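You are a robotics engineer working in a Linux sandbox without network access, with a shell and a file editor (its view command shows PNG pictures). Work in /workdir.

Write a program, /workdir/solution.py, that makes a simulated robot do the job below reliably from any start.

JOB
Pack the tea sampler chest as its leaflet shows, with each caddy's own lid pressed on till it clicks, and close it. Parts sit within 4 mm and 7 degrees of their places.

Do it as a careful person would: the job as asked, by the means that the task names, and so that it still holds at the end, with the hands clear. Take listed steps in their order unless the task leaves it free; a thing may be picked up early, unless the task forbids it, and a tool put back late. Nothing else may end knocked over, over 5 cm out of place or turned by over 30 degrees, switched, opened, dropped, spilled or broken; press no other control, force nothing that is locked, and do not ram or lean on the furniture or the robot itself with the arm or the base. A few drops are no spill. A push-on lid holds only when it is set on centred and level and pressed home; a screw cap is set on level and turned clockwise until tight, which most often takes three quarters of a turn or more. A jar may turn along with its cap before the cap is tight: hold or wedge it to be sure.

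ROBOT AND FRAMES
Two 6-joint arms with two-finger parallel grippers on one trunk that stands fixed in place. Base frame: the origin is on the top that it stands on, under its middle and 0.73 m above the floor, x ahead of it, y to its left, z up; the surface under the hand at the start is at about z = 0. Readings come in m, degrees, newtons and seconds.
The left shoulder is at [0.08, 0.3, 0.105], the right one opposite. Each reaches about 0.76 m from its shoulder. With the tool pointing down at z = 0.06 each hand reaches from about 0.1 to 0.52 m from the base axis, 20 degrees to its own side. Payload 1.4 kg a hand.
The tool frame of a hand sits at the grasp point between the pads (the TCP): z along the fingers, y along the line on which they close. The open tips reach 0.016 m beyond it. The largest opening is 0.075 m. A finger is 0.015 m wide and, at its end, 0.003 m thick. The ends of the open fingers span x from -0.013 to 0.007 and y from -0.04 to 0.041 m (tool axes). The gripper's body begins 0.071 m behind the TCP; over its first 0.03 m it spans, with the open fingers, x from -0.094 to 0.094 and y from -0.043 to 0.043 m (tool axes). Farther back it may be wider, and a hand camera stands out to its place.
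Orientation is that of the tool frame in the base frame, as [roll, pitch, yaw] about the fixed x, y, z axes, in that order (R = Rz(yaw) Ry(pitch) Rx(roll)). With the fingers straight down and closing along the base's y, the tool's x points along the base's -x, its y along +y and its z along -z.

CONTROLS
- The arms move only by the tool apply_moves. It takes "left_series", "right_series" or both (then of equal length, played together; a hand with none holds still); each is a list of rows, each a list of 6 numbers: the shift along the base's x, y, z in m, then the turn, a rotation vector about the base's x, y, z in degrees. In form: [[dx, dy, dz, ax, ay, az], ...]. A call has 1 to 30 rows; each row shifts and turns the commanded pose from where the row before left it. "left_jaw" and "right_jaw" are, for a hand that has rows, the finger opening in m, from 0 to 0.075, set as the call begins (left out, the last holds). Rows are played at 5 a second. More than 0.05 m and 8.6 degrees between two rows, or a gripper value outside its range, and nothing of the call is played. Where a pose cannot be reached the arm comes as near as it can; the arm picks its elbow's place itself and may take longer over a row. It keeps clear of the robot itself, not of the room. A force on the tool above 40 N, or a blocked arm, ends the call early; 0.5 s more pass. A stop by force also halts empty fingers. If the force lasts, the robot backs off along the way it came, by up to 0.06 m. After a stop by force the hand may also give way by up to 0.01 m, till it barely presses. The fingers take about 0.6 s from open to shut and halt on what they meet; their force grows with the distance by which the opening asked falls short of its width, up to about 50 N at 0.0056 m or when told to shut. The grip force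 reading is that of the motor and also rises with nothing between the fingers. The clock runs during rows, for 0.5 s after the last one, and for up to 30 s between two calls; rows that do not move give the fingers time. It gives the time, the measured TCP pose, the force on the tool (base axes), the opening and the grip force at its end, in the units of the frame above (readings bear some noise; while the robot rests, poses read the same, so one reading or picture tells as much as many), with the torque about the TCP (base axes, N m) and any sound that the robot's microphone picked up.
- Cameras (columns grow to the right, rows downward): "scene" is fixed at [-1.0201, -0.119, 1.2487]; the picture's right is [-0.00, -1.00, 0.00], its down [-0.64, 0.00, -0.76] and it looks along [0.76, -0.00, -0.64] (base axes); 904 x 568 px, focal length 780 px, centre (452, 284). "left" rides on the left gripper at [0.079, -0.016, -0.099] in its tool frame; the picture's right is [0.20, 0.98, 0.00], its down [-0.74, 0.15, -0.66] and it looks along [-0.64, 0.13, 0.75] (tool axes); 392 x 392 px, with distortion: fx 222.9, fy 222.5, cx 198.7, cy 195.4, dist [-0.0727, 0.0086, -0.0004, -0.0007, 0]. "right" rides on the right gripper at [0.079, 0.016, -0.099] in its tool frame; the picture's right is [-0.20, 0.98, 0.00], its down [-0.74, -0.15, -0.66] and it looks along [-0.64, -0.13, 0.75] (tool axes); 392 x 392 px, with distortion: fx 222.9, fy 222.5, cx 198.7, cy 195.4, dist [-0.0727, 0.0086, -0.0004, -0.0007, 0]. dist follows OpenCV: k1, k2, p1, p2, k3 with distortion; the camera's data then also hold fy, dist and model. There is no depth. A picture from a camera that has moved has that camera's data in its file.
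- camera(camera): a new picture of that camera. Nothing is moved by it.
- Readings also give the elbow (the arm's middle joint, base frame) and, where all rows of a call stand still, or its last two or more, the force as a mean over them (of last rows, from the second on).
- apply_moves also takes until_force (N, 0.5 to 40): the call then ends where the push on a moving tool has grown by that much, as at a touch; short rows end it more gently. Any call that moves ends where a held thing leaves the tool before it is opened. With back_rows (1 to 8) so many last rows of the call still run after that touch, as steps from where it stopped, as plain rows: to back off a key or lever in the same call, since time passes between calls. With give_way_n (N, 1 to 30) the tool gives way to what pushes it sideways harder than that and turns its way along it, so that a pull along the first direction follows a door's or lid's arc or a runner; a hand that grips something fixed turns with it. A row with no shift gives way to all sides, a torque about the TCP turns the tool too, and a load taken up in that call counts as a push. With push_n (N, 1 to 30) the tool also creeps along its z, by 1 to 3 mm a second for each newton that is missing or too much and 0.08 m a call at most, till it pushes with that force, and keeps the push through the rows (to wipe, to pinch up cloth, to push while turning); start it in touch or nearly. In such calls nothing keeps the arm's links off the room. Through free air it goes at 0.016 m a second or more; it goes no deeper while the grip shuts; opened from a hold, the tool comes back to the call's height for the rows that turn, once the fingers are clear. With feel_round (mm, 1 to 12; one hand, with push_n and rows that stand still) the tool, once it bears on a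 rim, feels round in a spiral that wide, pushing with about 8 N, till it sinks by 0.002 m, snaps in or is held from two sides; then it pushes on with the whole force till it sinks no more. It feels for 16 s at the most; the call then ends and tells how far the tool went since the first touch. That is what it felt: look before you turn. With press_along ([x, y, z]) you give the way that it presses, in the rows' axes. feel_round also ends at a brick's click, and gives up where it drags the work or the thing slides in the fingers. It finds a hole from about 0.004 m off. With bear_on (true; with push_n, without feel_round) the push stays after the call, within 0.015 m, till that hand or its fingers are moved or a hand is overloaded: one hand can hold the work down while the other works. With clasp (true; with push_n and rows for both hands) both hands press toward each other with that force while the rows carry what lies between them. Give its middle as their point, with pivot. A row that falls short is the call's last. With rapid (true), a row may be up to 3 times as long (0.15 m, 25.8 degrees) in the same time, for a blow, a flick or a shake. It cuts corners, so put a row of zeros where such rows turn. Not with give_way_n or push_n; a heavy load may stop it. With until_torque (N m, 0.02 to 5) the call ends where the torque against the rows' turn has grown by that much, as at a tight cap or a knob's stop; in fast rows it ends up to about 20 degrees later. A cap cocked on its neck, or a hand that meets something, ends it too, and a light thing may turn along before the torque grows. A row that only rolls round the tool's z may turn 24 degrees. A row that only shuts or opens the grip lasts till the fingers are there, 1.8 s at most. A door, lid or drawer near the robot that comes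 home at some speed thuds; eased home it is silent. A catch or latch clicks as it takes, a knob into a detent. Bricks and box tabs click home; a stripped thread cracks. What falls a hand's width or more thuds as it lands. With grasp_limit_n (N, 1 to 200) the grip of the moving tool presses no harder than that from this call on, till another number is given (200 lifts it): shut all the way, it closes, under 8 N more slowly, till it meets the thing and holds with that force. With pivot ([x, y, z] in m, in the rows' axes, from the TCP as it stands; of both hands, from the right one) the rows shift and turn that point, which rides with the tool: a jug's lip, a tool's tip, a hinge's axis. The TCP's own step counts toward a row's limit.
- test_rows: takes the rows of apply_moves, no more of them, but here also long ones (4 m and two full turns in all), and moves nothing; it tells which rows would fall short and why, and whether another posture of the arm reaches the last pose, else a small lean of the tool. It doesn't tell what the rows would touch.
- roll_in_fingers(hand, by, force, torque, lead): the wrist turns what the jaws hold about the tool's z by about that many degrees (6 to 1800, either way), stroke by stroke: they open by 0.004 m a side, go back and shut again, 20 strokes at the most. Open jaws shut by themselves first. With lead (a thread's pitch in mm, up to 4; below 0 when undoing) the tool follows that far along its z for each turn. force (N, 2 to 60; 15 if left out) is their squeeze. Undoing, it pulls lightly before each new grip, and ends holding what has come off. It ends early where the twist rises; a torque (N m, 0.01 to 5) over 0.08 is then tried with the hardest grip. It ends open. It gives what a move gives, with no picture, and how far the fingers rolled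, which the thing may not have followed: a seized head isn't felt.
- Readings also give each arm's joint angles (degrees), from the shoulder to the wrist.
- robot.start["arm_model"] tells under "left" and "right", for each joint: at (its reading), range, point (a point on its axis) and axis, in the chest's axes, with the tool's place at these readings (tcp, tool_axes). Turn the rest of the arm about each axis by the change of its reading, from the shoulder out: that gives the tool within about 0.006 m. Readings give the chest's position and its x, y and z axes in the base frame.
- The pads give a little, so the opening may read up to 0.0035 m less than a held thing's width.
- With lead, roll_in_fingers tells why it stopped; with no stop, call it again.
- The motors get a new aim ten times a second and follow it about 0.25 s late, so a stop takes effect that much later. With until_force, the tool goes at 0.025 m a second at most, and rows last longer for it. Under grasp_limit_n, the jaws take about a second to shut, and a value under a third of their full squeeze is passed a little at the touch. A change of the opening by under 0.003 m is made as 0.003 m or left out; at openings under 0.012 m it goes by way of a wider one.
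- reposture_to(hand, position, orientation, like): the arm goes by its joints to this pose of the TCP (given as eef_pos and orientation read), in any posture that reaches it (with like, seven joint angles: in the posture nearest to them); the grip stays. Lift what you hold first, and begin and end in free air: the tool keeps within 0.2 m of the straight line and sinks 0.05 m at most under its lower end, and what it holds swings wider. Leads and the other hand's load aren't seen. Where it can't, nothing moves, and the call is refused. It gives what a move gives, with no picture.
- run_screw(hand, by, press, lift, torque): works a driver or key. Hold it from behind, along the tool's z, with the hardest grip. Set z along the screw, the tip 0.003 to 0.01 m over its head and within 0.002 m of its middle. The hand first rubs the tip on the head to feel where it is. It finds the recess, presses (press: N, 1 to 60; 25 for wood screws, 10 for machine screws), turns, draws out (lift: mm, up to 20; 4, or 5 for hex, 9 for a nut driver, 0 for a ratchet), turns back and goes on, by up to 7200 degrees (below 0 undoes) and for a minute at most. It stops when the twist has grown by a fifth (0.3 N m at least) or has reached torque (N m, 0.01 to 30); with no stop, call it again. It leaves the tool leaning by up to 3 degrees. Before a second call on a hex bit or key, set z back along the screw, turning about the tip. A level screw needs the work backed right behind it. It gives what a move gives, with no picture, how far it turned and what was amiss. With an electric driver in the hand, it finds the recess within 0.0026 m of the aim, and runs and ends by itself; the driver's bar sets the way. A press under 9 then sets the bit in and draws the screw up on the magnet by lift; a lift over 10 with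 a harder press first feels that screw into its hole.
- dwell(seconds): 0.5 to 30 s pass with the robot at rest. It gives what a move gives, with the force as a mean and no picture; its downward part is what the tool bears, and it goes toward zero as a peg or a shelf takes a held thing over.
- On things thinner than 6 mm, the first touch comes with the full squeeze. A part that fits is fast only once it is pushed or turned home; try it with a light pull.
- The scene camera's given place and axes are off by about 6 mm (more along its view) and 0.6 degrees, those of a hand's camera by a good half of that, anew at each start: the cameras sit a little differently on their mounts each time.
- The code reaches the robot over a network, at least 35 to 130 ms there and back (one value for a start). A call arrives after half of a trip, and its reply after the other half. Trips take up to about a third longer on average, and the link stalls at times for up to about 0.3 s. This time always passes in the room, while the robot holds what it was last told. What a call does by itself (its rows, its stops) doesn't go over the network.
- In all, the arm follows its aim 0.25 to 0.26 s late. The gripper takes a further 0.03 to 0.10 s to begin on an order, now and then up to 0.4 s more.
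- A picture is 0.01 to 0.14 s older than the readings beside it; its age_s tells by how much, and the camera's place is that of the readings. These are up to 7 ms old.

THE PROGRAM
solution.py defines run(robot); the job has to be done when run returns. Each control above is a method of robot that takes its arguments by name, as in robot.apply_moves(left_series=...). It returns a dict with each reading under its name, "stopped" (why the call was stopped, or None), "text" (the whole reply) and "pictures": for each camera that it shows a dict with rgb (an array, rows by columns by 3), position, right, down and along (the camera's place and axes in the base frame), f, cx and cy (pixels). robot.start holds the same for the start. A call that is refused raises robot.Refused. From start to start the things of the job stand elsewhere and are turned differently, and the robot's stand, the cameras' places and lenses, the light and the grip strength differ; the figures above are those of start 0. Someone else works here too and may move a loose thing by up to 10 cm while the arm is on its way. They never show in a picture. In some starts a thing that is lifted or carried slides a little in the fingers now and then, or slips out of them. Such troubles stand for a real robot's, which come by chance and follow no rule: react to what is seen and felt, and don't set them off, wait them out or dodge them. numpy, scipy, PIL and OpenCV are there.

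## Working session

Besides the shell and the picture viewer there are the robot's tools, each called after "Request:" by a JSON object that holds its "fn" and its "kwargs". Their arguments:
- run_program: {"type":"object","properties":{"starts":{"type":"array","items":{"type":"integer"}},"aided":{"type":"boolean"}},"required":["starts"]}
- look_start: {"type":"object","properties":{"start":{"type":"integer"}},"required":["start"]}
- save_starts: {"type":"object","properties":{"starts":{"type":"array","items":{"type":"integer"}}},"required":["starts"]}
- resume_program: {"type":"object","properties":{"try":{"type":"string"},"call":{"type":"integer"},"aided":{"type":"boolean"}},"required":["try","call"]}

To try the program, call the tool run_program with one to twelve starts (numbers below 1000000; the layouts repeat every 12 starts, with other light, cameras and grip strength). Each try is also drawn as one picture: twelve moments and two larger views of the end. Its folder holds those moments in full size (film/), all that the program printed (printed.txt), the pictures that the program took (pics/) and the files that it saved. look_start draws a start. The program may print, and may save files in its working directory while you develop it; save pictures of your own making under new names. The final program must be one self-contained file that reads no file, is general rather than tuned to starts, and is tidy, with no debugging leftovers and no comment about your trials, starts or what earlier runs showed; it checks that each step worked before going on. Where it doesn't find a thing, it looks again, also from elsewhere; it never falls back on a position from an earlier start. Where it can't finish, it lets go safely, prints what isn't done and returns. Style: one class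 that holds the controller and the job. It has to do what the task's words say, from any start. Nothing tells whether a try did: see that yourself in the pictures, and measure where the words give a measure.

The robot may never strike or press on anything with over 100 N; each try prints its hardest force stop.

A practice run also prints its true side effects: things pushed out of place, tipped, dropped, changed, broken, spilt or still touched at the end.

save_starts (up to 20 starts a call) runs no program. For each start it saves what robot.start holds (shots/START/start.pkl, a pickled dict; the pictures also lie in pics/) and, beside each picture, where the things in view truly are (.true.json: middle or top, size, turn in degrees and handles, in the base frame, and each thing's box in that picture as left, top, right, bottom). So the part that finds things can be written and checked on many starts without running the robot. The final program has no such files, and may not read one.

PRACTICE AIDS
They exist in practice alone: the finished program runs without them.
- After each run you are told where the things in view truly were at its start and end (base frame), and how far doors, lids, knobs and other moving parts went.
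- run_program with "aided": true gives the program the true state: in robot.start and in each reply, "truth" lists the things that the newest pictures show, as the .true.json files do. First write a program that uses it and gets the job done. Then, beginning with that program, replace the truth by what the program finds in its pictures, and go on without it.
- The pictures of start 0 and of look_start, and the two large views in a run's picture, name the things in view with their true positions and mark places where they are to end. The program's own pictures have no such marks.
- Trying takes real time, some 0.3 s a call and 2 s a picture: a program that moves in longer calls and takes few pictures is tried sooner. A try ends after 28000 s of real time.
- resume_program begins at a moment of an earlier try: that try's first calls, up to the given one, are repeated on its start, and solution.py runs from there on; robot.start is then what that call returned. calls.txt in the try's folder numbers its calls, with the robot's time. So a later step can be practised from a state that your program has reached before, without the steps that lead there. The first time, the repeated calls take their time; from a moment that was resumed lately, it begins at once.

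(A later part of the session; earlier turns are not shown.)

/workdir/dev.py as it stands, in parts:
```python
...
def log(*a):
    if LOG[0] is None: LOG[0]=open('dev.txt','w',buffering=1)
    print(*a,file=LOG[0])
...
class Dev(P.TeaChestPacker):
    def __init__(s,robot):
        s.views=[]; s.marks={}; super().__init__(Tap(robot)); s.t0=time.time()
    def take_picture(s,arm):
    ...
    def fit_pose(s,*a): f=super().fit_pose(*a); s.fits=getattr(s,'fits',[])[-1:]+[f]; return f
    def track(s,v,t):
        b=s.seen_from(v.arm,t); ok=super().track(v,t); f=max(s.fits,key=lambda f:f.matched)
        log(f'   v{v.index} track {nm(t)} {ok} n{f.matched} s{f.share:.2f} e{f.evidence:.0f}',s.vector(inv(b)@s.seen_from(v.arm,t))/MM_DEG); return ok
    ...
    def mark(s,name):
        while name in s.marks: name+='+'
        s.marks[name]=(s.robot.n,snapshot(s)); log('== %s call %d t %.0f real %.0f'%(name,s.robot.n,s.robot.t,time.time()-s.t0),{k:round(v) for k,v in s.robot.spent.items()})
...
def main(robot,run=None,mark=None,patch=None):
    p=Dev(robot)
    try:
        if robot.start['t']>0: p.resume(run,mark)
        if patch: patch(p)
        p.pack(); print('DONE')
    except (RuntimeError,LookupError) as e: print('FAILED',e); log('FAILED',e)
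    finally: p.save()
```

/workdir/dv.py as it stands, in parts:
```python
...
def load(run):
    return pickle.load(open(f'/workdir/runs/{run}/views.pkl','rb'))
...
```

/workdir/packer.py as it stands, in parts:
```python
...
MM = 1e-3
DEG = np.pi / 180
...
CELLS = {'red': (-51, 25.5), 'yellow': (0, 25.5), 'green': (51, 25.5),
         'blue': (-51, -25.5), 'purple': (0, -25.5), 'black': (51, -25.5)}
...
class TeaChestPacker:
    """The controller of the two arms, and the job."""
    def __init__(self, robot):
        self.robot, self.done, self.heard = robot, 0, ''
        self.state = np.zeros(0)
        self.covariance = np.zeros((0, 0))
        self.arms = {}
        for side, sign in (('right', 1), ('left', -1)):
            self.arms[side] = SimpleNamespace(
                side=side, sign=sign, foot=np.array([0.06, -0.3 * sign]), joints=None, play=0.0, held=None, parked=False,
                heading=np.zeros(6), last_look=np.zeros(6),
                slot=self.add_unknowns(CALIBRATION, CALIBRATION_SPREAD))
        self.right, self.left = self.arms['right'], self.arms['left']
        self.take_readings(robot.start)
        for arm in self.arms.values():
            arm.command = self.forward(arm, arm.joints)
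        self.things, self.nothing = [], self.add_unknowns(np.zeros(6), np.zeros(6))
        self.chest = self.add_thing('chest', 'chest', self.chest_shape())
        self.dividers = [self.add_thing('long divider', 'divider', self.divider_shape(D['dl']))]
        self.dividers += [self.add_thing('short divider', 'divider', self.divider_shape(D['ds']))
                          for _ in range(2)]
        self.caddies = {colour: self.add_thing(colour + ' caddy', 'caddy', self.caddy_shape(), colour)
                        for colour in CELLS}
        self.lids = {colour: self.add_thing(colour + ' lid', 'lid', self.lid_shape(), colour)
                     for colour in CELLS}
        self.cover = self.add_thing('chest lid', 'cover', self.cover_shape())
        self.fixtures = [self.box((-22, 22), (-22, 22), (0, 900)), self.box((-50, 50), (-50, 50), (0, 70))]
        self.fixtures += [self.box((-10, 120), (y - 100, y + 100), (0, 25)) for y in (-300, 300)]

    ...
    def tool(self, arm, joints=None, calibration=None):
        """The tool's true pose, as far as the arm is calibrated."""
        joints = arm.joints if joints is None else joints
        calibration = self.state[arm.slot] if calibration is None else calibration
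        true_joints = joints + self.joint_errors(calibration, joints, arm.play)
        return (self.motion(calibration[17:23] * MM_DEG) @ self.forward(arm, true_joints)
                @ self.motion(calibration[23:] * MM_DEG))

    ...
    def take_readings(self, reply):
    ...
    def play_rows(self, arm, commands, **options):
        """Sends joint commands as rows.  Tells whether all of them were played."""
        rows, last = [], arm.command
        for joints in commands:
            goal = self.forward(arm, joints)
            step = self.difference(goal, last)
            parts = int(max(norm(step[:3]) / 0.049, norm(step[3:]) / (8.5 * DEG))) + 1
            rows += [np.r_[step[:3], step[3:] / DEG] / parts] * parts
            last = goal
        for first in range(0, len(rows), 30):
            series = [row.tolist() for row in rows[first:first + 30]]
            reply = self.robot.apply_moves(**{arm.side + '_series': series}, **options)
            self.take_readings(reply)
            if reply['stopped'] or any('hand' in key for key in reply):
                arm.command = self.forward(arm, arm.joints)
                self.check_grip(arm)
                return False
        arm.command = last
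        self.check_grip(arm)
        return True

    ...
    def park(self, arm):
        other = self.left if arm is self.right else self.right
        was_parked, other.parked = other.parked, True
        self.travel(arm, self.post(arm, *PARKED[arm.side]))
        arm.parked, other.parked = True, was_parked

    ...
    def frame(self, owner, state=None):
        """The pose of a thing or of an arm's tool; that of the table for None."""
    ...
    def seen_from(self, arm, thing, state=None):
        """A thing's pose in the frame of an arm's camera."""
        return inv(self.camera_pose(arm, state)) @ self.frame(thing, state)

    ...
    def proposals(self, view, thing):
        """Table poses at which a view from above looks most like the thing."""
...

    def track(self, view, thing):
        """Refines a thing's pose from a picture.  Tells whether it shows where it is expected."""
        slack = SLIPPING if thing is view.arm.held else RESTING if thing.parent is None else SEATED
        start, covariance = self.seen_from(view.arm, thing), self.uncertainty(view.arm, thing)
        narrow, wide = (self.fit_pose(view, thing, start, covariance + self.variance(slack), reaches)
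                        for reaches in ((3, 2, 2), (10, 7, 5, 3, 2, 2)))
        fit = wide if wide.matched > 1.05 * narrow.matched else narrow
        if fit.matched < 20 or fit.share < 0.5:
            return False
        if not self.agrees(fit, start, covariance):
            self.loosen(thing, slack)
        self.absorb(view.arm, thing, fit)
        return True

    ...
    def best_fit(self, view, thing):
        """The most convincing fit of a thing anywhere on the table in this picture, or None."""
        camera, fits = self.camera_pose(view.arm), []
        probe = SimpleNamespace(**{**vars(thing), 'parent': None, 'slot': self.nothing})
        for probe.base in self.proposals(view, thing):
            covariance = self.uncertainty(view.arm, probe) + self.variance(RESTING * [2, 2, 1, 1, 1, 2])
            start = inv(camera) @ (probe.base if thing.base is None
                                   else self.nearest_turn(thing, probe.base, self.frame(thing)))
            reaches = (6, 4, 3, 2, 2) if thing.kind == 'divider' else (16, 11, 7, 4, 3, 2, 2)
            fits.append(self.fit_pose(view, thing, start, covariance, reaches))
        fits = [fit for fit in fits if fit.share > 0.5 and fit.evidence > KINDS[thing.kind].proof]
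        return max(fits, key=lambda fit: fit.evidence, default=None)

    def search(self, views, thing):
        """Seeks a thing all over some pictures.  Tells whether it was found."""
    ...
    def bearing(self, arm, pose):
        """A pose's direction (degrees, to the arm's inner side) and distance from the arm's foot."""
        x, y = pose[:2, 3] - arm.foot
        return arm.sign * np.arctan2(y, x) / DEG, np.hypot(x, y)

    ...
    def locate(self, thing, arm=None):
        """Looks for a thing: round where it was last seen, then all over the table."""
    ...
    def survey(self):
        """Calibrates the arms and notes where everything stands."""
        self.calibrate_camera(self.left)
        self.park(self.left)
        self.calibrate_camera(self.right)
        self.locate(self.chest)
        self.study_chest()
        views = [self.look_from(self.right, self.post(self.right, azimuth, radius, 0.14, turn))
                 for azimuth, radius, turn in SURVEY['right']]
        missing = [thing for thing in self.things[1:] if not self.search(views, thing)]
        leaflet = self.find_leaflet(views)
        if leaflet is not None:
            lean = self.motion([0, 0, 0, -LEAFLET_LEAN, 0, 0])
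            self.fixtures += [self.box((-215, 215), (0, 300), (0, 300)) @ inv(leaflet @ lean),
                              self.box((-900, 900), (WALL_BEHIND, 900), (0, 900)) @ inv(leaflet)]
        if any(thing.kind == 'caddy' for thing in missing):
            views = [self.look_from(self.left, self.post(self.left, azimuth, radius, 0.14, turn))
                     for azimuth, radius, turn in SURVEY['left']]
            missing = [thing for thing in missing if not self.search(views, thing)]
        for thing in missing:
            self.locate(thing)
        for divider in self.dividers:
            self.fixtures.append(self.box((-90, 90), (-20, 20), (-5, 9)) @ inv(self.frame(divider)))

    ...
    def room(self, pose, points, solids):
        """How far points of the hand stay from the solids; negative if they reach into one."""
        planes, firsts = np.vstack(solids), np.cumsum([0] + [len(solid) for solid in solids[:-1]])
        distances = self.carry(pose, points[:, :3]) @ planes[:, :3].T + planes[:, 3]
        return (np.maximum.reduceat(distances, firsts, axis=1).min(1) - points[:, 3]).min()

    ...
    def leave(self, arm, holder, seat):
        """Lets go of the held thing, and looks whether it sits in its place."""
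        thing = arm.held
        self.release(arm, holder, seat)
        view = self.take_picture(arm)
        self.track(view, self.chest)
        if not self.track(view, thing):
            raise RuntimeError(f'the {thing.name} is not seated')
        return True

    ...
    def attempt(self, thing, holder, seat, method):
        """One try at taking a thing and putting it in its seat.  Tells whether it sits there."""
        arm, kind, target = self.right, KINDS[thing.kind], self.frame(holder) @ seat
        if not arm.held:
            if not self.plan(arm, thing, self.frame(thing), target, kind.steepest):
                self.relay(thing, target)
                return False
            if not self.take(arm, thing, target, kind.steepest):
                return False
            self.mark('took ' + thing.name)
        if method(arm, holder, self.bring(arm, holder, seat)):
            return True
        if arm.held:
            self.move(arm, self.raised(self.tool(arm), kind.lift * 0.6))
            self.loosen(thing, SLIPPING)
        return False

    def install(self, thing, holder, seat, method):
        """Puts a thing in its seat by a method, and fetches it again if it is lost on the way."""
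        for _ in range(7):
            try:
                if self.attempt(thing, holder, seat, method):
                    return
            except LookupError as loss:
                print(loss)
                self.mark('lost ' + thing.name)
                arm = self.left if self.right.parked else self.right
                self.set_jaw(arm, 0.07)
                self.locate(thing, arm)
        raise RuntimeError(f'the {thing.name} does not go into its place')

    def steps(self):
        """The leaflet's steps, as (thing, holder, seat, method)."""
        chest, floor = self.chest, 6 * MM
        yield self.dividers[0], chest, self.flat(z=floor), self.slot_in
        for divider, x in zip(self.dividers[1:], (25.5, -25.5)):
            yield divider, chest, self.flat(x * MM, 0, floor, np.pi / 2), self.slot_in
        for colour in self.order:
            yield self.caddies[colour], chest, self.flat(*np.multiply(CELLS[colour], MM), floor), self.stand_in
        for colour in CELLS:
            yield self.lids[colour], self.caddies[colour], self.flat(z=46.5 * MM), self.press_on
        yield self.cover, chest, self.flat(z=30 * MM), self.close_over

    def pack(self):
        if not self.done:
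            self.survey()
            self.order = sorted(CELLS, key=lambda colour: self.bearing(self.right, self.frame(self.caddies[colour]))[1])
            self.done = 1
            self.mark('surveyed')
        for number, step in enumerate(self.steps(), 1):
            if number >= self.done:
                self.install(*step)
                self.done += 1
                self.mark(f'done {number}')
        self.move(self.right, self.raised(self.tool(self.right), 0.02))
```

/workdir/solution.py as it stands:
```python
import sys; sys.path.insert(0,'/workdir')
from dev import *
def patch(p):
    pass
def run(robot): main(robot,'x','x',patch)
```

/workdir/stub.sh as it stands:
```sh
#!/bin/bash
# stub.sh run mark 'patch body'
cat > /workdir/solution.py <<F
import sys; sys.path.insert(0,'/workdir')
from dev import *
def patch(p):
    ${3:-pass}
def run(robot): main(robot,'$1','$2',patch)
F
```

```bash
cd /workdir && grep -h '!!' runs/020_start32/dev.txt runs/020_start30/dev.txt runs/012_start14/dev.txt | grep -v snap | cut -c1-220 | head; python - <<'E'
import pickle
L=pickle.load(open('runs/020_start32/log.pkl','rb'))
for n,name,k,r in L:
    if r.get('stopped'): print(n,{a:b for a,b in r.items() if 'stop' in a or 'gap' in a or a=='t'})
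E
grep -h -B0 -A3 'jaw 48\|jaw 16' runs/0{18,19,20}_*/dev.txt | grep 'track.*\(caddy\|divider\)' | awk '{print $4,$7}' | sort | awk '{a[$1]=a[$1]" "substr($2,2)} END{for(k in a)print k,a[k]}'
```

```text
  !! #126 t263.7 stopped in row 6 (right hand): the held thing left the tool; the comma {}
  !! #101 t216.5 stopped in row 9 (right hand): the held thing left the tool; the comma {}
  !! #81 stopped in row 9 (right hand): the held thing left the tool; the commanded pose is now the measured one {'heard': 'thud', 'stopped in row 9 (right hand)': 'the held thing left the tool; the commanded pose is now
126 {'stopped': 'stopped in row 6 (right hand): the held thing left the tool; the commanded pose is now the measured one', 't': 263.7, 'left_finger_gap': 0.0703, 'right_finger_gap': 0.0221, 'stopped in row 6 (right hand)': 'the held thing left the tool; the commanded pose is now the measured one'}
divider  0.80 0.84 0.89 0.92 0.93 0.94 0.99 0.99 1.00 1.00 1.00 1.00 1.00 1.00 1.00 1.00 1.00 1.00 1.00 1.00 1.00 1.00 1.00 1.00 1.00 1.00 1.00 1.00 1.00 1.00
caddy  0.48 0.52 0.54 0.55 0.55 0.55 0.58 0.58 0.58 0.59 0.60 0.60 0.61 0.61 0.61 0.63 0.63 0.63 0.64 0.65 0.65 0.66 0.66 0.67 0.67 0.68 0.68 0.68 0.69 0.69 0.70 0.70 0.70 0.70 0.73 0.73 0.75 0.76 0.76 0.76 0.76 0.78 0.79 0.79 0.80 0.80 0.81 0.82 0.82 0.82 0.83 0.84 0.85 0.87 0.91 0.94 0.96 0.98
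```

```bash
cd /workdir; ls runs | tail -30
```

```text
008_start16
008_start17
008_start18
008_start19
008_start20
008_start21
008_start22
008_start23
009_start12
009_start14
010_start14
011_start14
012_start14
012_start15
013_start15
014_start15
015_start15
016_start15
017_start15
018_start15
019_start24
019_start25
019_start26
019_start27
020_start28
020_start29
020_start30
020_start31
020_start32
020_start36
```

```bash
cd /workdir && cp packer.py packer_v2.py && python - <<'E'
s=open('packer.py').read()
def rep(a,b,n=1):
    global s
    assert s.count(a)==n,(a,s.count(a))
    s=s.replace(a,b)
rep("self.robot, self.done, self.heard = robot, 0, ''","self.robot, self.heard = robot, ''")
rep("""            if reply['stopped'] or any('hand' in key for key in reply):
                arm.command""","""            if reply['stopped'] or any('hand' in key for key in reply):
                if arm.held:
                    self.take_readings(self.robot.dwell(seconds=1))
                arm.command""")
rep("""    def track(self, view, thing):""","""    def track(self, view, thing, share=0.5):""")
rep("fit.matched < 20 or fit.share < 0.5","fit.matched < 20 or fit.share < share")
rep("""        if not self.track(view, thing):
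            raise RuntimeError(f'the {thing.name} is not seated')
        return True""","""        if not self.track(view, thing, 0.3):
            self.locate(thing, arm)
        return thing.parent is holder""")
rep("""        missing = [thing for thing in self.things[1:] if not self.search(views, thing)]
        leaflet""","""        leaflet""")
rep("""        if any(thing.kind == 'caddy' for thing in missing):""","""        missing = [thing for thing in self.things[1:] if not self.search(views, thing)]
        if any(thing.kind == 'caddy' for thing in missing):""")
rep("""        for probe.base in self.proposals(view, thing):
""","""        for probe.base in self.proposals(view, thing):
            if self.room(probe.base, np.array([[0, 0, 0.02, 0]]), self.fixtures) < 0:
                continue
""")
rep("""            self.mark('took ' + thing.name)
""","")
rep("""                self.mark('lost ' + thing.name)
""","")
rep("""        for colour in self.order:
""","""        for colour in sorted(CELLS, key=lambda colour: self.bearing(self.right, self.frame(self.caddies[colour]))[1]):
""")
i=s.index("    def pack(self):")
s=s[:i]+'''    def let_go(self):
        """Sets down what the hands hold, and parks them."""
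        for arm in self.arms.values():
            if arm.held:
                self.set_down(arm, self.free_spots(arm.held)[0])
            self.park(arm)

    def pack(self):
        """Does the job, or lets go and tells what is left of it."""
        waiting = self.things[1:]
        try:
            self.survey()
            for step in self.steps():
                self.install(*step)
                waiting = [thing for thing in waiting if thing is not step[0]]
        except (RuntimeError, self.robot.Refused) as trouble:
            print(f'Stopped: {trouble}.  Not packed:', ', '.join(thing.name for thing in waiting))
        self.let_go()


def run(robot):
    TeaChestPacker(robot).pack()
'''
open('packer.py','w').write(s)

s=open('dev.py').read()
rep("s.views=[]; s.marks={}; super()","s.views=[]; s.marks={}; s.done=0; super()")
rep("""    def track(s,v,t):
        b=s.seen_from(v.arm,t); ok=super().track(v,t)""","""    def survey(s):
        if not s.done: super().survey(); s.done=1; s.mark('surveyed')
    def install(s,t,h,*a):
        if t.parent is h: return
        try: super().install(t,h,*a)
        except RuntimeError as e: log('FAILED',e); raise
        s.done+=1; s.mark(f'done {s.done-1}')
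    def let_go(s): pass
    def take(s,arm,t,*a):
        ok=super().take(arm,t,*a)
        if ok: s.mark('took '+t.name)
        return ok
    def check_grip(s,arm):
        t=arm.held; z=t and s.frame(t)[:3,3]/MM
        try: super().check_grip(arm)
        except LookupError: log('  LOST at',z,'tilt',np.arccos(s.tool(arm)[2,2]*-1)/DEG); s.mark('lost '+t.name); raise
    def track(s,v,t,*a):
        b=s.seen_from(v.arm,t); ok=super().track(v,t,*a)""")
rep("""        p.pack(); print('DONE')""","""        p.pack(); print('done',p.done-1)""")
open('dev.py','w').write(s)
E
./stub.sh x x; python -c "import dev"
```

```text
(no output)
```

Request:
{"fn": "run_program", "kwargs": {"starts": [33,34,35,37,38,39,42,44], "aided": true}}

```text
start 33: the program ran to its end; ended at 733 s after 388 calls; force stops 0; side effects: none; picture: runs/021_start33/film.png
truly, at the start (base frame, m): sampler chest middle [0.37, -0.219, 0.02], turned -58.0 degrees; long divider middle [0.166, -0.12, 0.022], turned -52.0 degrees; short divider middle [0.114, -0.161, 0.022], turned -52.0 degrees; short divider middle [0.14, -0.14, 0.022], turned -52.0 degrees; small red caddy middle [0.3, 0.069, 0.028], turned -63.0 degrees; small yellow caddy middle [0.446, -0.063, 0.028], turned -69.0 degrees; small green caddy middle [0.257, 0.142, 0.028], turned -18.0 degrees; small blue caddy middle [0.106, 0.035, 0.028], turned -63.0 degrees; small purple caddy middle [0.26, -0.073, 0.028], turned -44.0 degrees; small black caddy middle [0.357, -0.019, 0.028], turned -75.0 degrees; glazed chest lid middle [0.625, -0.29, 0.033], turned -42.0 degrees; red caddy lid middle [0.4, -0.459, 0.007], turned -44.0 degrees; yellow caddy lid middle [0.53, -0.448, 0.007], turned -57.0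 degrees; green caddy lid middle [0.303, -0.379, 0.007], turned -52.0 degrees; blue caddy lid middle [0.553, -0.371, 0.007], turned -39.0 degrees; purple caddy lid middle [0.441, -0.411, 0.007], turned -25.0 degrees
truly, at the end (base frame, m): sampler chest middle [0.366, -0.216, 0.02], turned -58.0 degrees; short divider middle [0.38, -0.237, 0.023], turned -148.0 degrees; short divider middle [0.353, -0.194, 0.023], turned -148.0 degrees; small red caddy middle [0.36, -0.158, 0.034], turned -58.0 degrees; small yellow caddy middle [0.386, -0.202, 0.034], turned -57.0 degrees; small green caddy middle [0.414, -0.246, 0.034], turned -148.0 degrees; small blue caddy middle [0.318, -0.187, 0.034], turned -149.0 degrees; small purple caddy middle [0.344, -0.229, 0.034], turned -59.0 degrees; small black caddy middle [0.37, -0.273, 0.034], turned -58.0 degrees; glazed chest lid middle [0.365, -0.216, 0.063], turned -58.0 degrees; red caddy lid middle [0.36, -0.158, 0.059], turned 16.0 degrees; yellow caddy lid middle [0.386, -0.202, 0.059], turned 77.0 degrees; green caddy lid middle [0.414, -0.246, 0.059], turned -22.0 degrees; blue caddy lid middle [0.318, -0.187, 0.059], turned 95.0 degrees; purple caddy lid middle [0.344, -0.229, 0.059], turned 4.0 degrees; black caddy lid middle [0.37, -0.273, 0.059], turned 76.0 degrees
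the long divider slipped out of the fingers
done 16

start 34: the program ran to its end; ended at 713 s after 390 calls; force stops 0; side effects: none; picture: runs/021_start34/film.png
truly, at the start (base frame, m): sampler chest middle [0.334, -0.206, 0.02], turned -37.0 degrees; long divider middle [0.115, -0.113, 0.022], turned -33.0 degrees; short divider middle [0.079, -0.168, 0.022], turned -33.0 degrees; short divider middle [0.097, -0.14, 0.022], turned -33.0 degrees; small red caddy middle [0.258, 0.002, 0.028], turned -45.0 degrees; small yellow caddy middle [0.244, -0.098, 0.028], turned -66.0 degrees; small green caddy middle [0.206, 0.069, 0.028], turned -54.0 degrees; small blue caddy middle [0.162, 0.012, 0.028], turned -48.0 degrees; small purple caddy middle [0.305, -0.04, 0.028], turned -51.0 degrees; small black caddy middle [0.205, -0.035, 0.028], turned -45.0 degrees; glazed chest lid middle [0.574, -0.344, 0.033], turned -46.0 degrees; red caddy lid middle [0.358, -0.537, 0.007], turned -62.0 degrees; yellow caddy lid middle [0.515, -0.488, 0.007], turned -6.0 degrees; green caddy lid middle [0.305, -0.345, 0.007], turned -73.0 degrees; blue caddy lid middle [0.362, -0.42, 0.007], turned -32.0 degrees; purple caddy lid middle [0.393, -0.479, 0.007], turned -31.0 degrees
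truly, at the end (base frame, m): sampler chest middle [0.332, -0.205, 0.02], turned -36.0 degrees; long divider middle [0.331, -0.205, 0.023], turned 144.0 degrees; short divider middle [0.352, -0.221, 0.023], turned -127.0 degrees; short divider middle [0.311, -0.19, 0.023], turned -126.0 degrees; small red caddy middle [0.306, -0.155, 0.034], turned -127.0 degrees; small yellow caddy middle [0.345, -0.185, 0.034], turned -36.0 degrees; small green caddy middle [0.387, -0.214, 0.034], turned -127.0 degrees; small blue caddy middle [0.275, -0.196, 0.034], turned -36.0 degrees; small purple caddy middle [0.315, -0.226, 0.034], turned -126.0 degrees; small black caddy middle [0.356, -0.256, 0.034], turned -126.0 degrees; glazed chest lid middle [0.332, -0.205, 0.063], turned -36.0 degrees; red caddy lid middle [0.306, -0.155, 0.059], turned 21.0 degrees; yellow caddy lid middle [0.345, -0.185, 0.059], turned -27.0 degrees; green caddy lid middle [0.387, -0.214, 0.059], turned -37.0 degrees; blue caddy lid middle [0.275, -0.196, 0.059], turned 34.0 degrees; purple caddy lid middle [0.315, -0.226, 0.059], turned 36.0 degrees
done 16

start 35: the program ran to its end; ended at 804 s after 430 calls; force stops 0; side effects: none; picture: runs/021_start35/film.png
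truly, at the start (base frame, m): sampler chest middle [0.36, -0.123, 0.02], turned -35.0 degrees; long divider middle [0.11, -0.107, 0.022], turned -33.0 degrees; short divider middle [0.074, -0.162, 0.022], turned -33.0 degrees; short divider middle [0.092, -0.134, 0.022], turned -33.0 degrees; small red caddy middle [0.294, 0.142, 0.028], turned -40.0 degrees; small yellow caddy middle [0.242, -0.045, 0.028], turned -62.0 degrees; small green caddy middle [0.206, 0.165, 0.028], turned -37.0 degrees; small blue caddy middle [0.254, 0.084, 0.028], turned -19.0 degrees; small purple caddy middle [0.296, 0.023, 0.028], turned -39.0 degrees; small black caddy middle [0.184, 0.02, 0.028], turned -73.0 degrees; glazed chest lid middle [0.556, -0.233, 0.033], turned -46.0 degrees; red caddy lid middle [0.386, -0.476, 0.007], turned -10.0 degrees; yellow caddy lid middle [0.524, -0.401, 0.007], turned -42.0 degrees; green caddy lid middle [0.365, -0.292, 0.007], turned -20.0 degrees; blue caddy lid middle [0.49, -0.317, 0.007], turned -30.0 degrees; purple caddy lid middle [0.404, -0.379, 0.007], turned -71.0 degrees
truly, at the end (base frame, m): sampler chest middle [0.355, -0.128, 0.02], turned -37.0 degrees; long divider middle [0.355, -0.129, 0.023], turned 143.0 degrees; short divider middle [0.335, -0.113, 0.023], turned -127.0 degrees; small red caddy middle [0.328, -0.077, 0.034], turned -38.0 degrees; small yellow caddy middle [0.372, -0.108, 0.034], turned -37.0 degrees; small green caddy middle [0.41, -0.14, 0.034], turned 143.0 degrees; small blue caddy middle [0.298, -0.119, 0.034], turned 144.0 degrees; small purple caddy middle [0.339, -0.15, 0.034], turned -127.0 degrees; small black caddy middle [0.38, -0.18, 0.034], turned -126.0 degrees; glazed chest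 lid middle [0.354, -0.129, 0.063], turned -37.0 degrees; red caddy lid middle [0.328, -0.077, 0.059], turned 58.0 degrees; yellow caddy lid middle [0.372, -0.108, 0.059], turned -64.0 degrees; green caddy lid middle [0.41, -0.14, 0.059], turned 35.0 degrees; blue caddy lid middle [0.298, -0.119, 0.059], turned 113.0 degrees; purple caddy lid middle [0.339, -0.15, 0.059], turned -17.0 degrees; black caddy lid middle [0.38, -0.18, 0.059], turned -12.0 degrees
the blue caddy slipped out of the fingers
the green lid slipped out of the fingers
done 16

start 37: the program ran to its end; ended at 703 s after 394 calls; force stops 0; side effects: chest black lid is still touched; picture: runs/021_start37/film.png
truly, at the start (base frame, m): sampler chest middle [0.338, -0.225, 0.02], turned -34.0 degrees; long divider middle [0.135, -0.098, 0.022], turned -20.0 degrees; short divider middle [0.113, -0.16, 0.022], turned -20.0 degrees; short divider middle [0.124, -0.129, 0.022], turned -20.0 degrees; small red caddy middle [0.283, 0.019, 0.028], turned -53.0 degrees; small yellow caddy middle [0.266, -0.093, 0.028], turned -12.0 degrees; small green caddy middle [0.262, 0.113, 0.028], turned -23.0 degrees; small blue caddy middle [0.163, 0.075, 0.028], turned -67.0 degrees; small purple caddy middle [0.403, -0.096, 0.028], turned -25.0 degrees; small black caddy middle [0.207, -0.018, 0.028], turned -30.0 degrees; glazed chest lid middle [0.577, -0.327, 0.033], turned -47.0 degrees; red caddy lid middle [0.386, -0.559, 0.007], turned -17.0 degrees; yellow caddy lid middle [0.483, -0.501, 0.007], turned -23.0 degrees; green caddy lid middle [0.308, -0.437, 0.007], turned -20.0 degrees; blue caddy lid middle [0.472, -0.397, 0.007], turned -53.0 degrees; purple caddy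 lid middle [0.402, -0.464, 0.007], turned -52.0 degrees
truly, at the end (base frame, m): sampler chest middle [0.334, -0.228, 0.02], turned -35.0 degrees; long divider middle [0.334, -0.228, 0.023], turned 145.0 degrees; short divider middle [0.313, -0.213, 0.023], turned 55.0 degrees; short divider middle [0.355, -0.242, 0.023], turned 55.0 degrees; small red caddy middle [0.306, -0.178, 0.034], turned 146.0 degrees; small yellow caddy middle [0.349, -0.206, 0.034], turned -125.0 degrees; small green caddy middle [0.391, -0.235, 0.034], turned 145.0 degrees; small blue caddy middle [0.276, -0.219, 0.034], turned -35.0 degrees; small purple caddy middle [0.318, -0.249, 0.034], turned 55.0 degrees; small black caddy middle [0.361, -0.279, 0.034], turned -125.0 degrees; glazed chest lid middle [0.577, -0.327, 0.033], turned -47.0 degrees; red caddy lid middle [0.306, -0.178, 0.059], turned 67.0 degrees; yellow caddy lid middle [0.349, -0.206, 0.059], turned -57.0 degrees; green caddy lid middle [0.391, -0.235, 0.059], turned 22.0 degrees; blue caddy lid middle [0.276, -0.219, 0.059], turned 48.0 degrees; purple caddy lid middle [0.318, -0.249, 0.059], turned 17.0 degrees
the yellow caddy slipped out of the fingers
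Stopped: the black lid does not go into its place.  Not packed: black lid, chest lid
done 14

start 38: the program ran to its end; ended at 737 s after 398 calls; force stops 0; side effects: none; picture: runs/021_start38/film.png
truly, at the start (base frame, m): sampler chest middle [0.345, -0.195, 0.02], turned -52.0 degrees; long divider middle [0.145, -0.108, 0.022], turned -41.0 degrees; short divider middle [0.102, -0.158, 0.022], turned -41.0 degrees; short divider middle [0.124, -0.133, 0.022], turned -41.0 degrees; small red caddy middle [0.249, 0.012, 0.028], turned -47.0 degrees; small yellow caddy middle [0.242, -0.088, 0.028], turned -44.0 degrees; small green caddy middle [0.102, 0.07, 0.028], turned -69.0 degrees; small blue caddy middle [0.196, 0.062, 0.028], turned -54.0 degrees; small purple caddy middle [0.349, -0.026, 0.028], turned -67.0 degrees; small black caddy middle [0.175, -0.02, 0.028], turned -50.0 degrees; glazed chest lid middle [0.621, -0.347, 0.033], turned -57.0 degrees; red caddy lid middle [0.429, -0.553, 0.007], turned -20.0 degrees; yellow caddy lid middle [0.531, -0.471, 0.007], turned -46.0 degrees; green caddy lid middle [0.257, -0.411, 0.007], turned -22.0 degrees; blue caddy lid middle [0.491, -0.405, 0.007], turned -17.0 degrees; purple caddy lid middle [0.355, -0.45, 0.007], turned -28.0 degrees
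truly, at the end (base frame, m): sampler chest middle [0.342, -0.193, 0.02], turned -52.0 degrees; long divider middle [0.341, -0.193, 0.023], turned 128.0 degrees; short divider middle [0.357, -0.214, 0.023], turned -142.0 degrees; short divider middle [0.326, -0.173, 0.023], turned -142.0 degrees; small red caddy middle [0.329, -0.137, 0.034], turned -142.0 degrees; small yellow caddy middle [0.364, -0.178, 0.034], turned -52.0 degrees; small green caddy middle [0.394, -0.218, 0.034], turned -142.0 degrees; small blue caddy middle [0.289, -0.169, 0.034], turned -52.0 degrees; small purple caddy middle [0.321, -0.209, 0.034], turned 38.0 degrees; small black caddy middle [0.352, -0.25, 0.034], turned -53.0 degrees; glazed chest lid middle [0.341, -0.193, 0.063], turned -52.0 degrees; red caddy lid middle [0.329, -0.137, 0.059], turned -28.0 degrees; yellow caddy lid middle [0.364, -0.178, 0.059], turned -8.0 degrees; green caddy lid middle [0.394, -0.218, 0.059], turned 31.0 degrees; blue caddy lid middle [0.289, -0.169, 0.059], turned 82.0 degrees; purple caddy lid middle [0.321, -0.209, 0.059], turned 25.0 degrees
the black caddy slipped out of the fingers
the red caddy slipped out of the fingers
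the red caddy slipped out of the fingers
the red caddy slipped out of the fingers
done 16

start 39: the program ran to its end; ended at 329 s after 175 calls; force stops 0; side effects: chest yellow is still touched; picture: runs/021_start39/film.png
truly, at the start (base frame, m): sampler chest middle [0.312, -0.278, 0.02], turned -34.0 degrees; long divider middle [0.153, -0.137, 0.022], turned -51.0 degrees; short divider middle [0.102, -0.179, 0.022], turned -51.0 degrees; short divider middle [0.127, -0.158, 0.022], turned -51.0 degrees; small red caddy middle [0.251, 0.024, 0.028], turned -50.0 degrees; small yellow caddy middle [0.283, -0.102, 0.028], turned -56.0 degrees; small green caddy middle [0.187, 0.094, 0.028], turned -25.0 degrees; small blue caddy middle [0.132, -0.012, 0.028], turned -26.0 degrees; small purple caddy middle [0.329, -0.041, 0.028], turned -64.0 degrees; small black caddy middle [0.209, -0.062, 0.028], turned -47.0 degrees; glazed chest lid middle [0.61, -0.311, 0.033], turned -38.0 degrees; red caddy lid middle [0.353, -0.554, 0.007], turned -38.0 degrees; yellow caddy lid middle [0.55, -0.501, 0.007], turned -69.0 degrees; green caddy lid middle [0.253, -0.416, 0.007], turned -64.0 degrees; blue caddy lid middle [0.489, -0.416, 0.007], turned -46.0 degrees; purple caddy lid middle [0.448, -0.463, 0.007], turned -69.0 degrees
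truly, at the end (base frame, m): sampler chest middle [0.31, -0.278, 0.02], turned -34.0 degrees; long divider middle [0.31, -0.277, 0.023], turned 146.0 degrees; short divider middle [0.33, -0.292, 0.023], turned -124.0 degrees; short divider middle [0.289, -0.263, 0.023], turned -124.0 degrees; small red caddy middle [0.251, 0.024, 0.028], turned -50.0 degrees; small yellow caddy middle [0.322, -0.253, 0.106], turned -123.0 degrees; small green caddy middle [0.187, 0.094, 0.028], turned -25.0 degrees; small blue caddy middle [0.132, -0.012, 0.028], turned -26.0 degrees; small purple caddy middle [0.329, -0.041, 0.028], turned -64.0 degrees; small black caddy middle [0.337, -0.326, 0.034], turned -124.0 degrees; glazed chest lid middle [0.61, -0.311, 0.033], turned -38.0 degrees; red caddy lid middle [0.353, -0.554, 0.007], turned -38.0 degrees; yellow caddy lid middle [0.55, -0.501, 0.007], turned -69.0 degrees; green caddy lid middle [0.253, -0.416, 0.007], turned -64.0 degrees; blue caddy lid middle [0.489, -0.416, 0.007], turned -46.0 degrees; purple caddy lid middle [0.448, -0.463, 0.007], turned -69.0 degrees
the yellow caddy slipped out of the fingers
Stopped: the yellow caddy does not go into its place.  Not packed: red caddy, yellow caddy, green caddy, blue caddy, purple caddy, red lid, yellow lid, green lid, blue lid, purple lid, black lid, chest lid
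done 4

start 42: the program ran to its end; ended at 710 s after 399 calls; force stops 0; side effects: none; picture: runs/021_start42/film.png
truly, at the start (base frame, m): sampler chest middle [0.376, -0.215, 0.02], turned -59.0 degrees; long divider middle [0.171, -0.104, 0.022], turned -37.0 degrees; short divider middle [0.131, -0.156, 0.022], turned -37.0 degrees; short divider middle [0.151, -0.13, 0.022], turned -37.0 degrees; small red caddy middle [0.309, 0.057, 0.028], turned -38.0 degrees; small yellow caddy middle [0.295, -0.054, 0.028], turned -37.0 degrees; small green caddy middle [0.236, 0.158, 0.028], turned -44.0 degrees; small blue caddy middle [0.133, 0.036, 0.028], turned -12.0 degrees; small purple caddy middle [0.428, -0.055, 0.028], turned -46.0 degrees; small black caddy middle [0.204, -0.003, 0.028], turned -70.0 degrees; glazed chest lid middle [0.623, -0.298, 0.033], turned -50.0 degrees; red caddy lid middle [0.439, -0.485, 0.007], turned -9.0 degrees; yellow caddy lid middle [0.53, -0.503, 0.007], turned -33.0 degrees; green caddy lid middle [0.28, -0.373, 0.007], turned -59.0 degrees; blue caddy lid middle [0.413, -0.383, 0.007], turned -55.0 degrees; purple caddy lid middle [0.549, -0.396, 0.007], turned -19.0 degrees
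truly, at the end (base frame, m): sampler chest middle [0.372, -0.212, 0.02], turned -59.0 degrees; short divider middle [0.385, -0.234, 0.023], turned -149.0 degrees; short divider middle [0.358, -0.19, 0.023], turned -149.0 degrees; small red caddy middle [0.365, -0.155, 0.034], turned -60.0 degrees; small yellow caddy middle [0.391, -0.199, 0.034], turned -59.0 degrees; small green caddy middle [0.418, -0.243, 0.034], turned -59.0 degrees; small blue caddy middle [0.323, -0.182, 0.034], turned -59.0 degrees; small purple caddy middle [0.349, -0.226, 0.034], turned -58.0 degrees; small black caddy middle [0.375, -0.27, 0.034], turned -149.0 degrees; glazed chest lid middle [0.37, -0.212, 0.063], turned -59.0 degrees; red caddy lid middle [0.365, -0.155, 0.059], turned 70.0 degrees; yellow caddy lid middle [0.391, -0.199, 0.059], turned 0.0 degrees; green caddy lid middle [0.418, -0.243, 0.059], turned 2.0 degrees; blue caddy lid middle [0.323, -0.182, 0.059], turned -23.0 degrees; purple caddy lid middle [0.349, -0.226, 0.059], turned -17.0 degrees; black caddy lid middle [0.375, -0.27, 0.059], turned -91.0 degrees
the chest lid slipped out of the fingers
done 16

start 44: the program ran to its end; ended at 283 s after 146 calls; force stops 0; side effects: none; picture: runs/021_start44/film.png
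truly, at the start (base frame, m): sampler chest middle [0.372, -0.207, 0.02], turned -72.0 degrees; long divider middle [0.135, -0.078, 0.022], turned -44.0 degrees; short divider middle [0.089, -0.125, 0.022], turned -44.0 degrees; short divider middle [0.112, -0.102, 0.022], turned -44.0 degrees; small red caddy middle [0.249, 0.021, 0.028], turned -52.0 degrees; small yellow caddy middle [0.25, -0.085, 0.028], turned -65.0 degrees; small green caddy middle [0.287, 0.113, 0.028], turned -46.0 degrees; small blue caddy middle [0.192, 0.094, 0.028], turned -40.0 degrees; small purple caddy middle [0.321, -0.05, 0.028], turned -28.0 degrees; small black caddy middle [0.164, -0.029, 0.028], turned -48.0 degrees; glazed chest lid middle [0.575, -0.342, 0.033], turned -46.0 degrees; red caddy lid middle [0.353, -0.484, 0.007], turned -37.0 degrees; yellow caddy lid middle [0.549, -0.48, 0.007], turned -44.0 degrees; green caddy lid middle [0.293, -0.403, 0.007], turned -51.0 degrees; blue caddy lid middle [0.495, -0.403, 0.007], turned -37.0 degrees; purple caddy lid middle [0.462, -0.471, 0.007], turned -61.0 degrees
truly, at the end (base frame, m): sampler chest middle [0.371, -0.206, 0.02], turned -72.0 degrees; long divider middle [0.371, -0.206, 0.023], turned -72.0 degrees; short divider middle [0.363, -0.182, 0.023], turned 18.0 degrees; short divider middle [0.379, -0.231, 0.023], turned 18.0 degrees; small red caddy middle [0.249, 0.021, 0.028], turned -52.0 degrees; small yellow caddy middle [0.328, -0.173, 0.06], turned -58.0 degrees; small green caddy middle [0.287, 0.113, 0.028], turned -46.0 degrees; small blue caddy middle [0.192, 0.094, 0.028], turned -40.0 degrees; small purple caddy middle [0.321, -0.05, 0.028], turned -28.0 degrees; small black caddy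 middle [0.164, -0.029, 0.028], turned -48.0 degrees; glazed chest lid middle [0.575, -0.342, 0.033], turned -46.0 degrees; red caddy lid middle [0.353, -0.484, 0.007], turned -37.0 degrees; green caddy lid middle [0.293, -0.403, 0.007], turned -51.0 degrees; blue caddy lid middle [0.495, -0.403, 0.007], turned -37.0 degrees; purple caddy lid middle [0.462, -0.471, 0.007], turned -61.0 degrees; divider rack middle [0.107, -0.106, 0.007], turned -45.0 degrees
the yellow caddy slipped out of the fingers
the yellow caddy slipped out of the fingers
Stopped: locate limit.  Not packed: red caddy, yellow caddy, green caddy, blue caddy, purple caddy, black caddy, red lid, yellow lid, green lid, blue lid, purple lid, black lid, chest lid
done 3
```

```bash
cd /workdir; for r in runs/021_start*; do echo "--- $r"; grep -B3 -A7 'LOST' $r/dev.txt | grep -v '== lost\|jaw 70' | cut -c1-150 | sed 's/stopped in row/row/; s/the held thing left the tool.*//; s/{.apply.*//' | awk '{print}' | head -48; done | grep -v 'plan' | cut -c1-120 | head -150
```

```text
--- runs/021_start33
   v20 track long divider True n70 s0.97 e553 [ 0.  -0.  -0.1  0.1  0.  -0. ]
   v20 track chest True n362 s0.90 e1845 [ 0.5  0.1  0.5 -0.  -0.1 -0. ]
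  !! #49 t107.5 row 24 (right hand): 
  LOST at [ 360.5 -221.3   32.2] tilt 4.846111310272795
  locate long divider
   v21 track long divider True n121 s1.00 e444 [-0.7  5.3  0.4  0.  -0.1  0. ]
   v22 track long divider True n119 s0.53 e569 [ 1.9 -3.9  0.8 -0.  -0.3 -0. ]
--- runs/021_start34
--- runs/021_start35
   v59 track blue caddy True n105 s0.80 e340 [-0.2 -0.3  0.2 -0.   0.   0. ]
   #190 jaw 0 -> 43.3 32.8
  !! #191 t374.5 row 8 (right hand): 
  LOST at [238.8  86.2  59.2] tilt 0.2879152529452748
  locate blue caddy
   v60 track blue caddy True n103 s0.74 e194 [ 5.  -5.4 -0.1  0.   0.1  5. ]
   v61 track blue caddy True n89 s0.62 e214 [ 2.   0.   0.3 -0.1 -0.1  1.9]
--
   #328 jaw 0 -> 38.9 32.2
== took green lid call 329 t 639 real 1285 {'camera': 118, 'apply_moves': 1038, 'dwell': 2}
  !! #330 t641.6 row 7 (right hand): 
  LOST at [ 366.7 -274.5   91.6] tilt 0.39978012841886323
  locate green lid
   v94 track green lid False n4 s0.03 e-238 [-0.  0.  0. -0.  0. -0.]
   v94 search green lid True [ 336.5 -297.9    0. ]
--- runs/021_start37
   #97 jaw 0 -> 43.6 34.9
== took yellow caddy call 98 t 213 real 492 {'camera': 39, 'apply_moves': 347}
  !! #99 t214.1 row 1 (right hand): 
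  LOST at [258.8 -92.9  68.5] tilt 0.03418912518654762
  locate yellow caddy
   v32 track yellow caddy True n110 s0.73 e171 [ 3.3  3.2 -0.2 -0.   0.  -6.3]
   v33 track yellow caddy True n112 s0.84 e365 [-0.4  0.5 -0.2 -0.   0.1  0.1]
--- runs/021_start38
   v39 track black caddy True n118 s0.92 e636 [ 0.  -0.3 -0.1 -0.   0.  -0.1]
   #125 jaw 0 -> 43.3 34.7
  !! #126 t265.5 row 7 (right hand): 
  LOST at [177.6 -16.1  48.8] tilt 0.22308900681212765
  locate black caddy
   v40 track black caddy True n95 s0.73 e227 [  1.   -0.5   0.    0.    0.  -11.6]
   v41 track black caddy True n107 s0.78 e402 [ 0.7 -0.6 -0.1 -0.   0.  -0.5]
--
   #153 jaw 0 -> 43.3 34.6
== took red caddy call 154 t 313 real 677 {'camera': 65, 'apply_moves': 506, 'dwell': 2}
  !! #155 t316.6 row 7 (right hand): 
  LOST at [274.4 -20.   86.5] tilt 1.5753894143790204
  locate red caddy
   v48 track red caddy False n31 s0.17 e-284 [-0.  0.  0.  0.  0. -0.]
   v48 search red caddy True [260.4   7.   -0. ]
--
   v50 track red caddy True n121 s0.96 e589 [-0.2  0.1 -0.  -0.  -0.  -0.2]
   #165 jaw 0 -> 43.3 34.8
  !! #166 t334.7 row 7 (right hand): 
  LOST at [260.1   5.1  51.3] tilt 0.41675441939206803
  locate red caddy
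   v51 track red caddy True n116 s0.87 e337 [-1.3 -0.6  0.1  0.   0.  -0.9]
   v52 track red caddy True n106 s0.91 e359 [ 1.   0.6 -0.2  0.  -0.   0.5]
   v53 track red caddy True n119 s0.95 e564 [ 0.3  0.   0.1 -0.  -0.   0.1]
   #176 jaw 0 -> 43.3 38.2
  !! #177 t353.2 row 10 (right hand): 
  LOST at [260.6   5.   65.7] tilt 0.20670954303046754
  locate red caddy
   v54 track red caddy False n28 s0.14 e-295 [ 0.  0.  0. -0. -0. -0.]
   v54 search red caddy True [246.3  22.    0. ]
--- runs/021_start39
   v39 track yellow caddy True n114 s0.89 e442 [ 0.2  0.1  0.  -0.   0.  -0.1]
   #127 jaw 0 -> 43.2 33.8
  !! #128 t257.5 row 6 (right hand): 
  LOST at [275.2 -97.6  41.2] tilt 0.0683350969730506
  locate yellow caddy
   v40 track yellow caddy True n108 s0.77 e227 [ 5.   4.6  0.3  0.  -0.  -0.7]
   v41 track yellow caddy True n121 s0.94 e441 [-1.  -0.3 -0.2 -0.   0.  -0. ]
--- runs/021_start42
   #372 jaw 0 -> 11.5 53.3
== took chest lid call 373 t 666 real 1374 {'camera': 116, 'apply_moves': 1148}
  !! #374 t670.9 row 21 (right hand): 
  LOST at [ 409.  -456.    86.4] tilt 44.92279455672208
  locate chest lid
   v99 track chest lid False n228 s0.42 e-12 [ 0.  0.  0.  0.  0. -0.]
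   v99 search chest lid True [ 416.9 -451.5    0. ]
--- runs/021_start44
   v37 track yellow caddy True n110 s0.86 e525 [-0.  -0.2  0.  -0.   0.   0. ]
   #113 jaw 0 -> 43.2 33.7
  !! #114 t241.6 row 8 (right hand): 
  LOST at [250.5 -84.7  58.9] tilt 0.2964645616872772
  locate yellow caddy
   v38 track yellow caddy True n80 s0.61 e46 [ 14.   -9.3   0.2   0.1  -0.  -19.2]
   v39 track yellow caddy True n102 s0.70 e368 [ 0.3 -0.5 -0.  -0.  -0.  -2.3]
--
   #124 jaw 0 -> 43.4 35.1
== took yellow caddy call 125 t 257 real 556 {'camera': 53, 'apply_moves': 386, 'dwell': 2}
  !! #126 t260.0 row 10 (right hand): 
  LOST at [ 376.1 -174.3   87.9] tilt 4.571898560287246
  locate yellow caddy
   v41 track yellow caddy False n25 s0.19 e-119 [ 0. -0.  0. -0.  0.  0.]
   v41 search yellow caddy False 
   v42 track yellow caddy False n10 s0.14 e-162 [-0.  0.  0.  0. -0. -0.]
   v42 search yellow caddy False 
```

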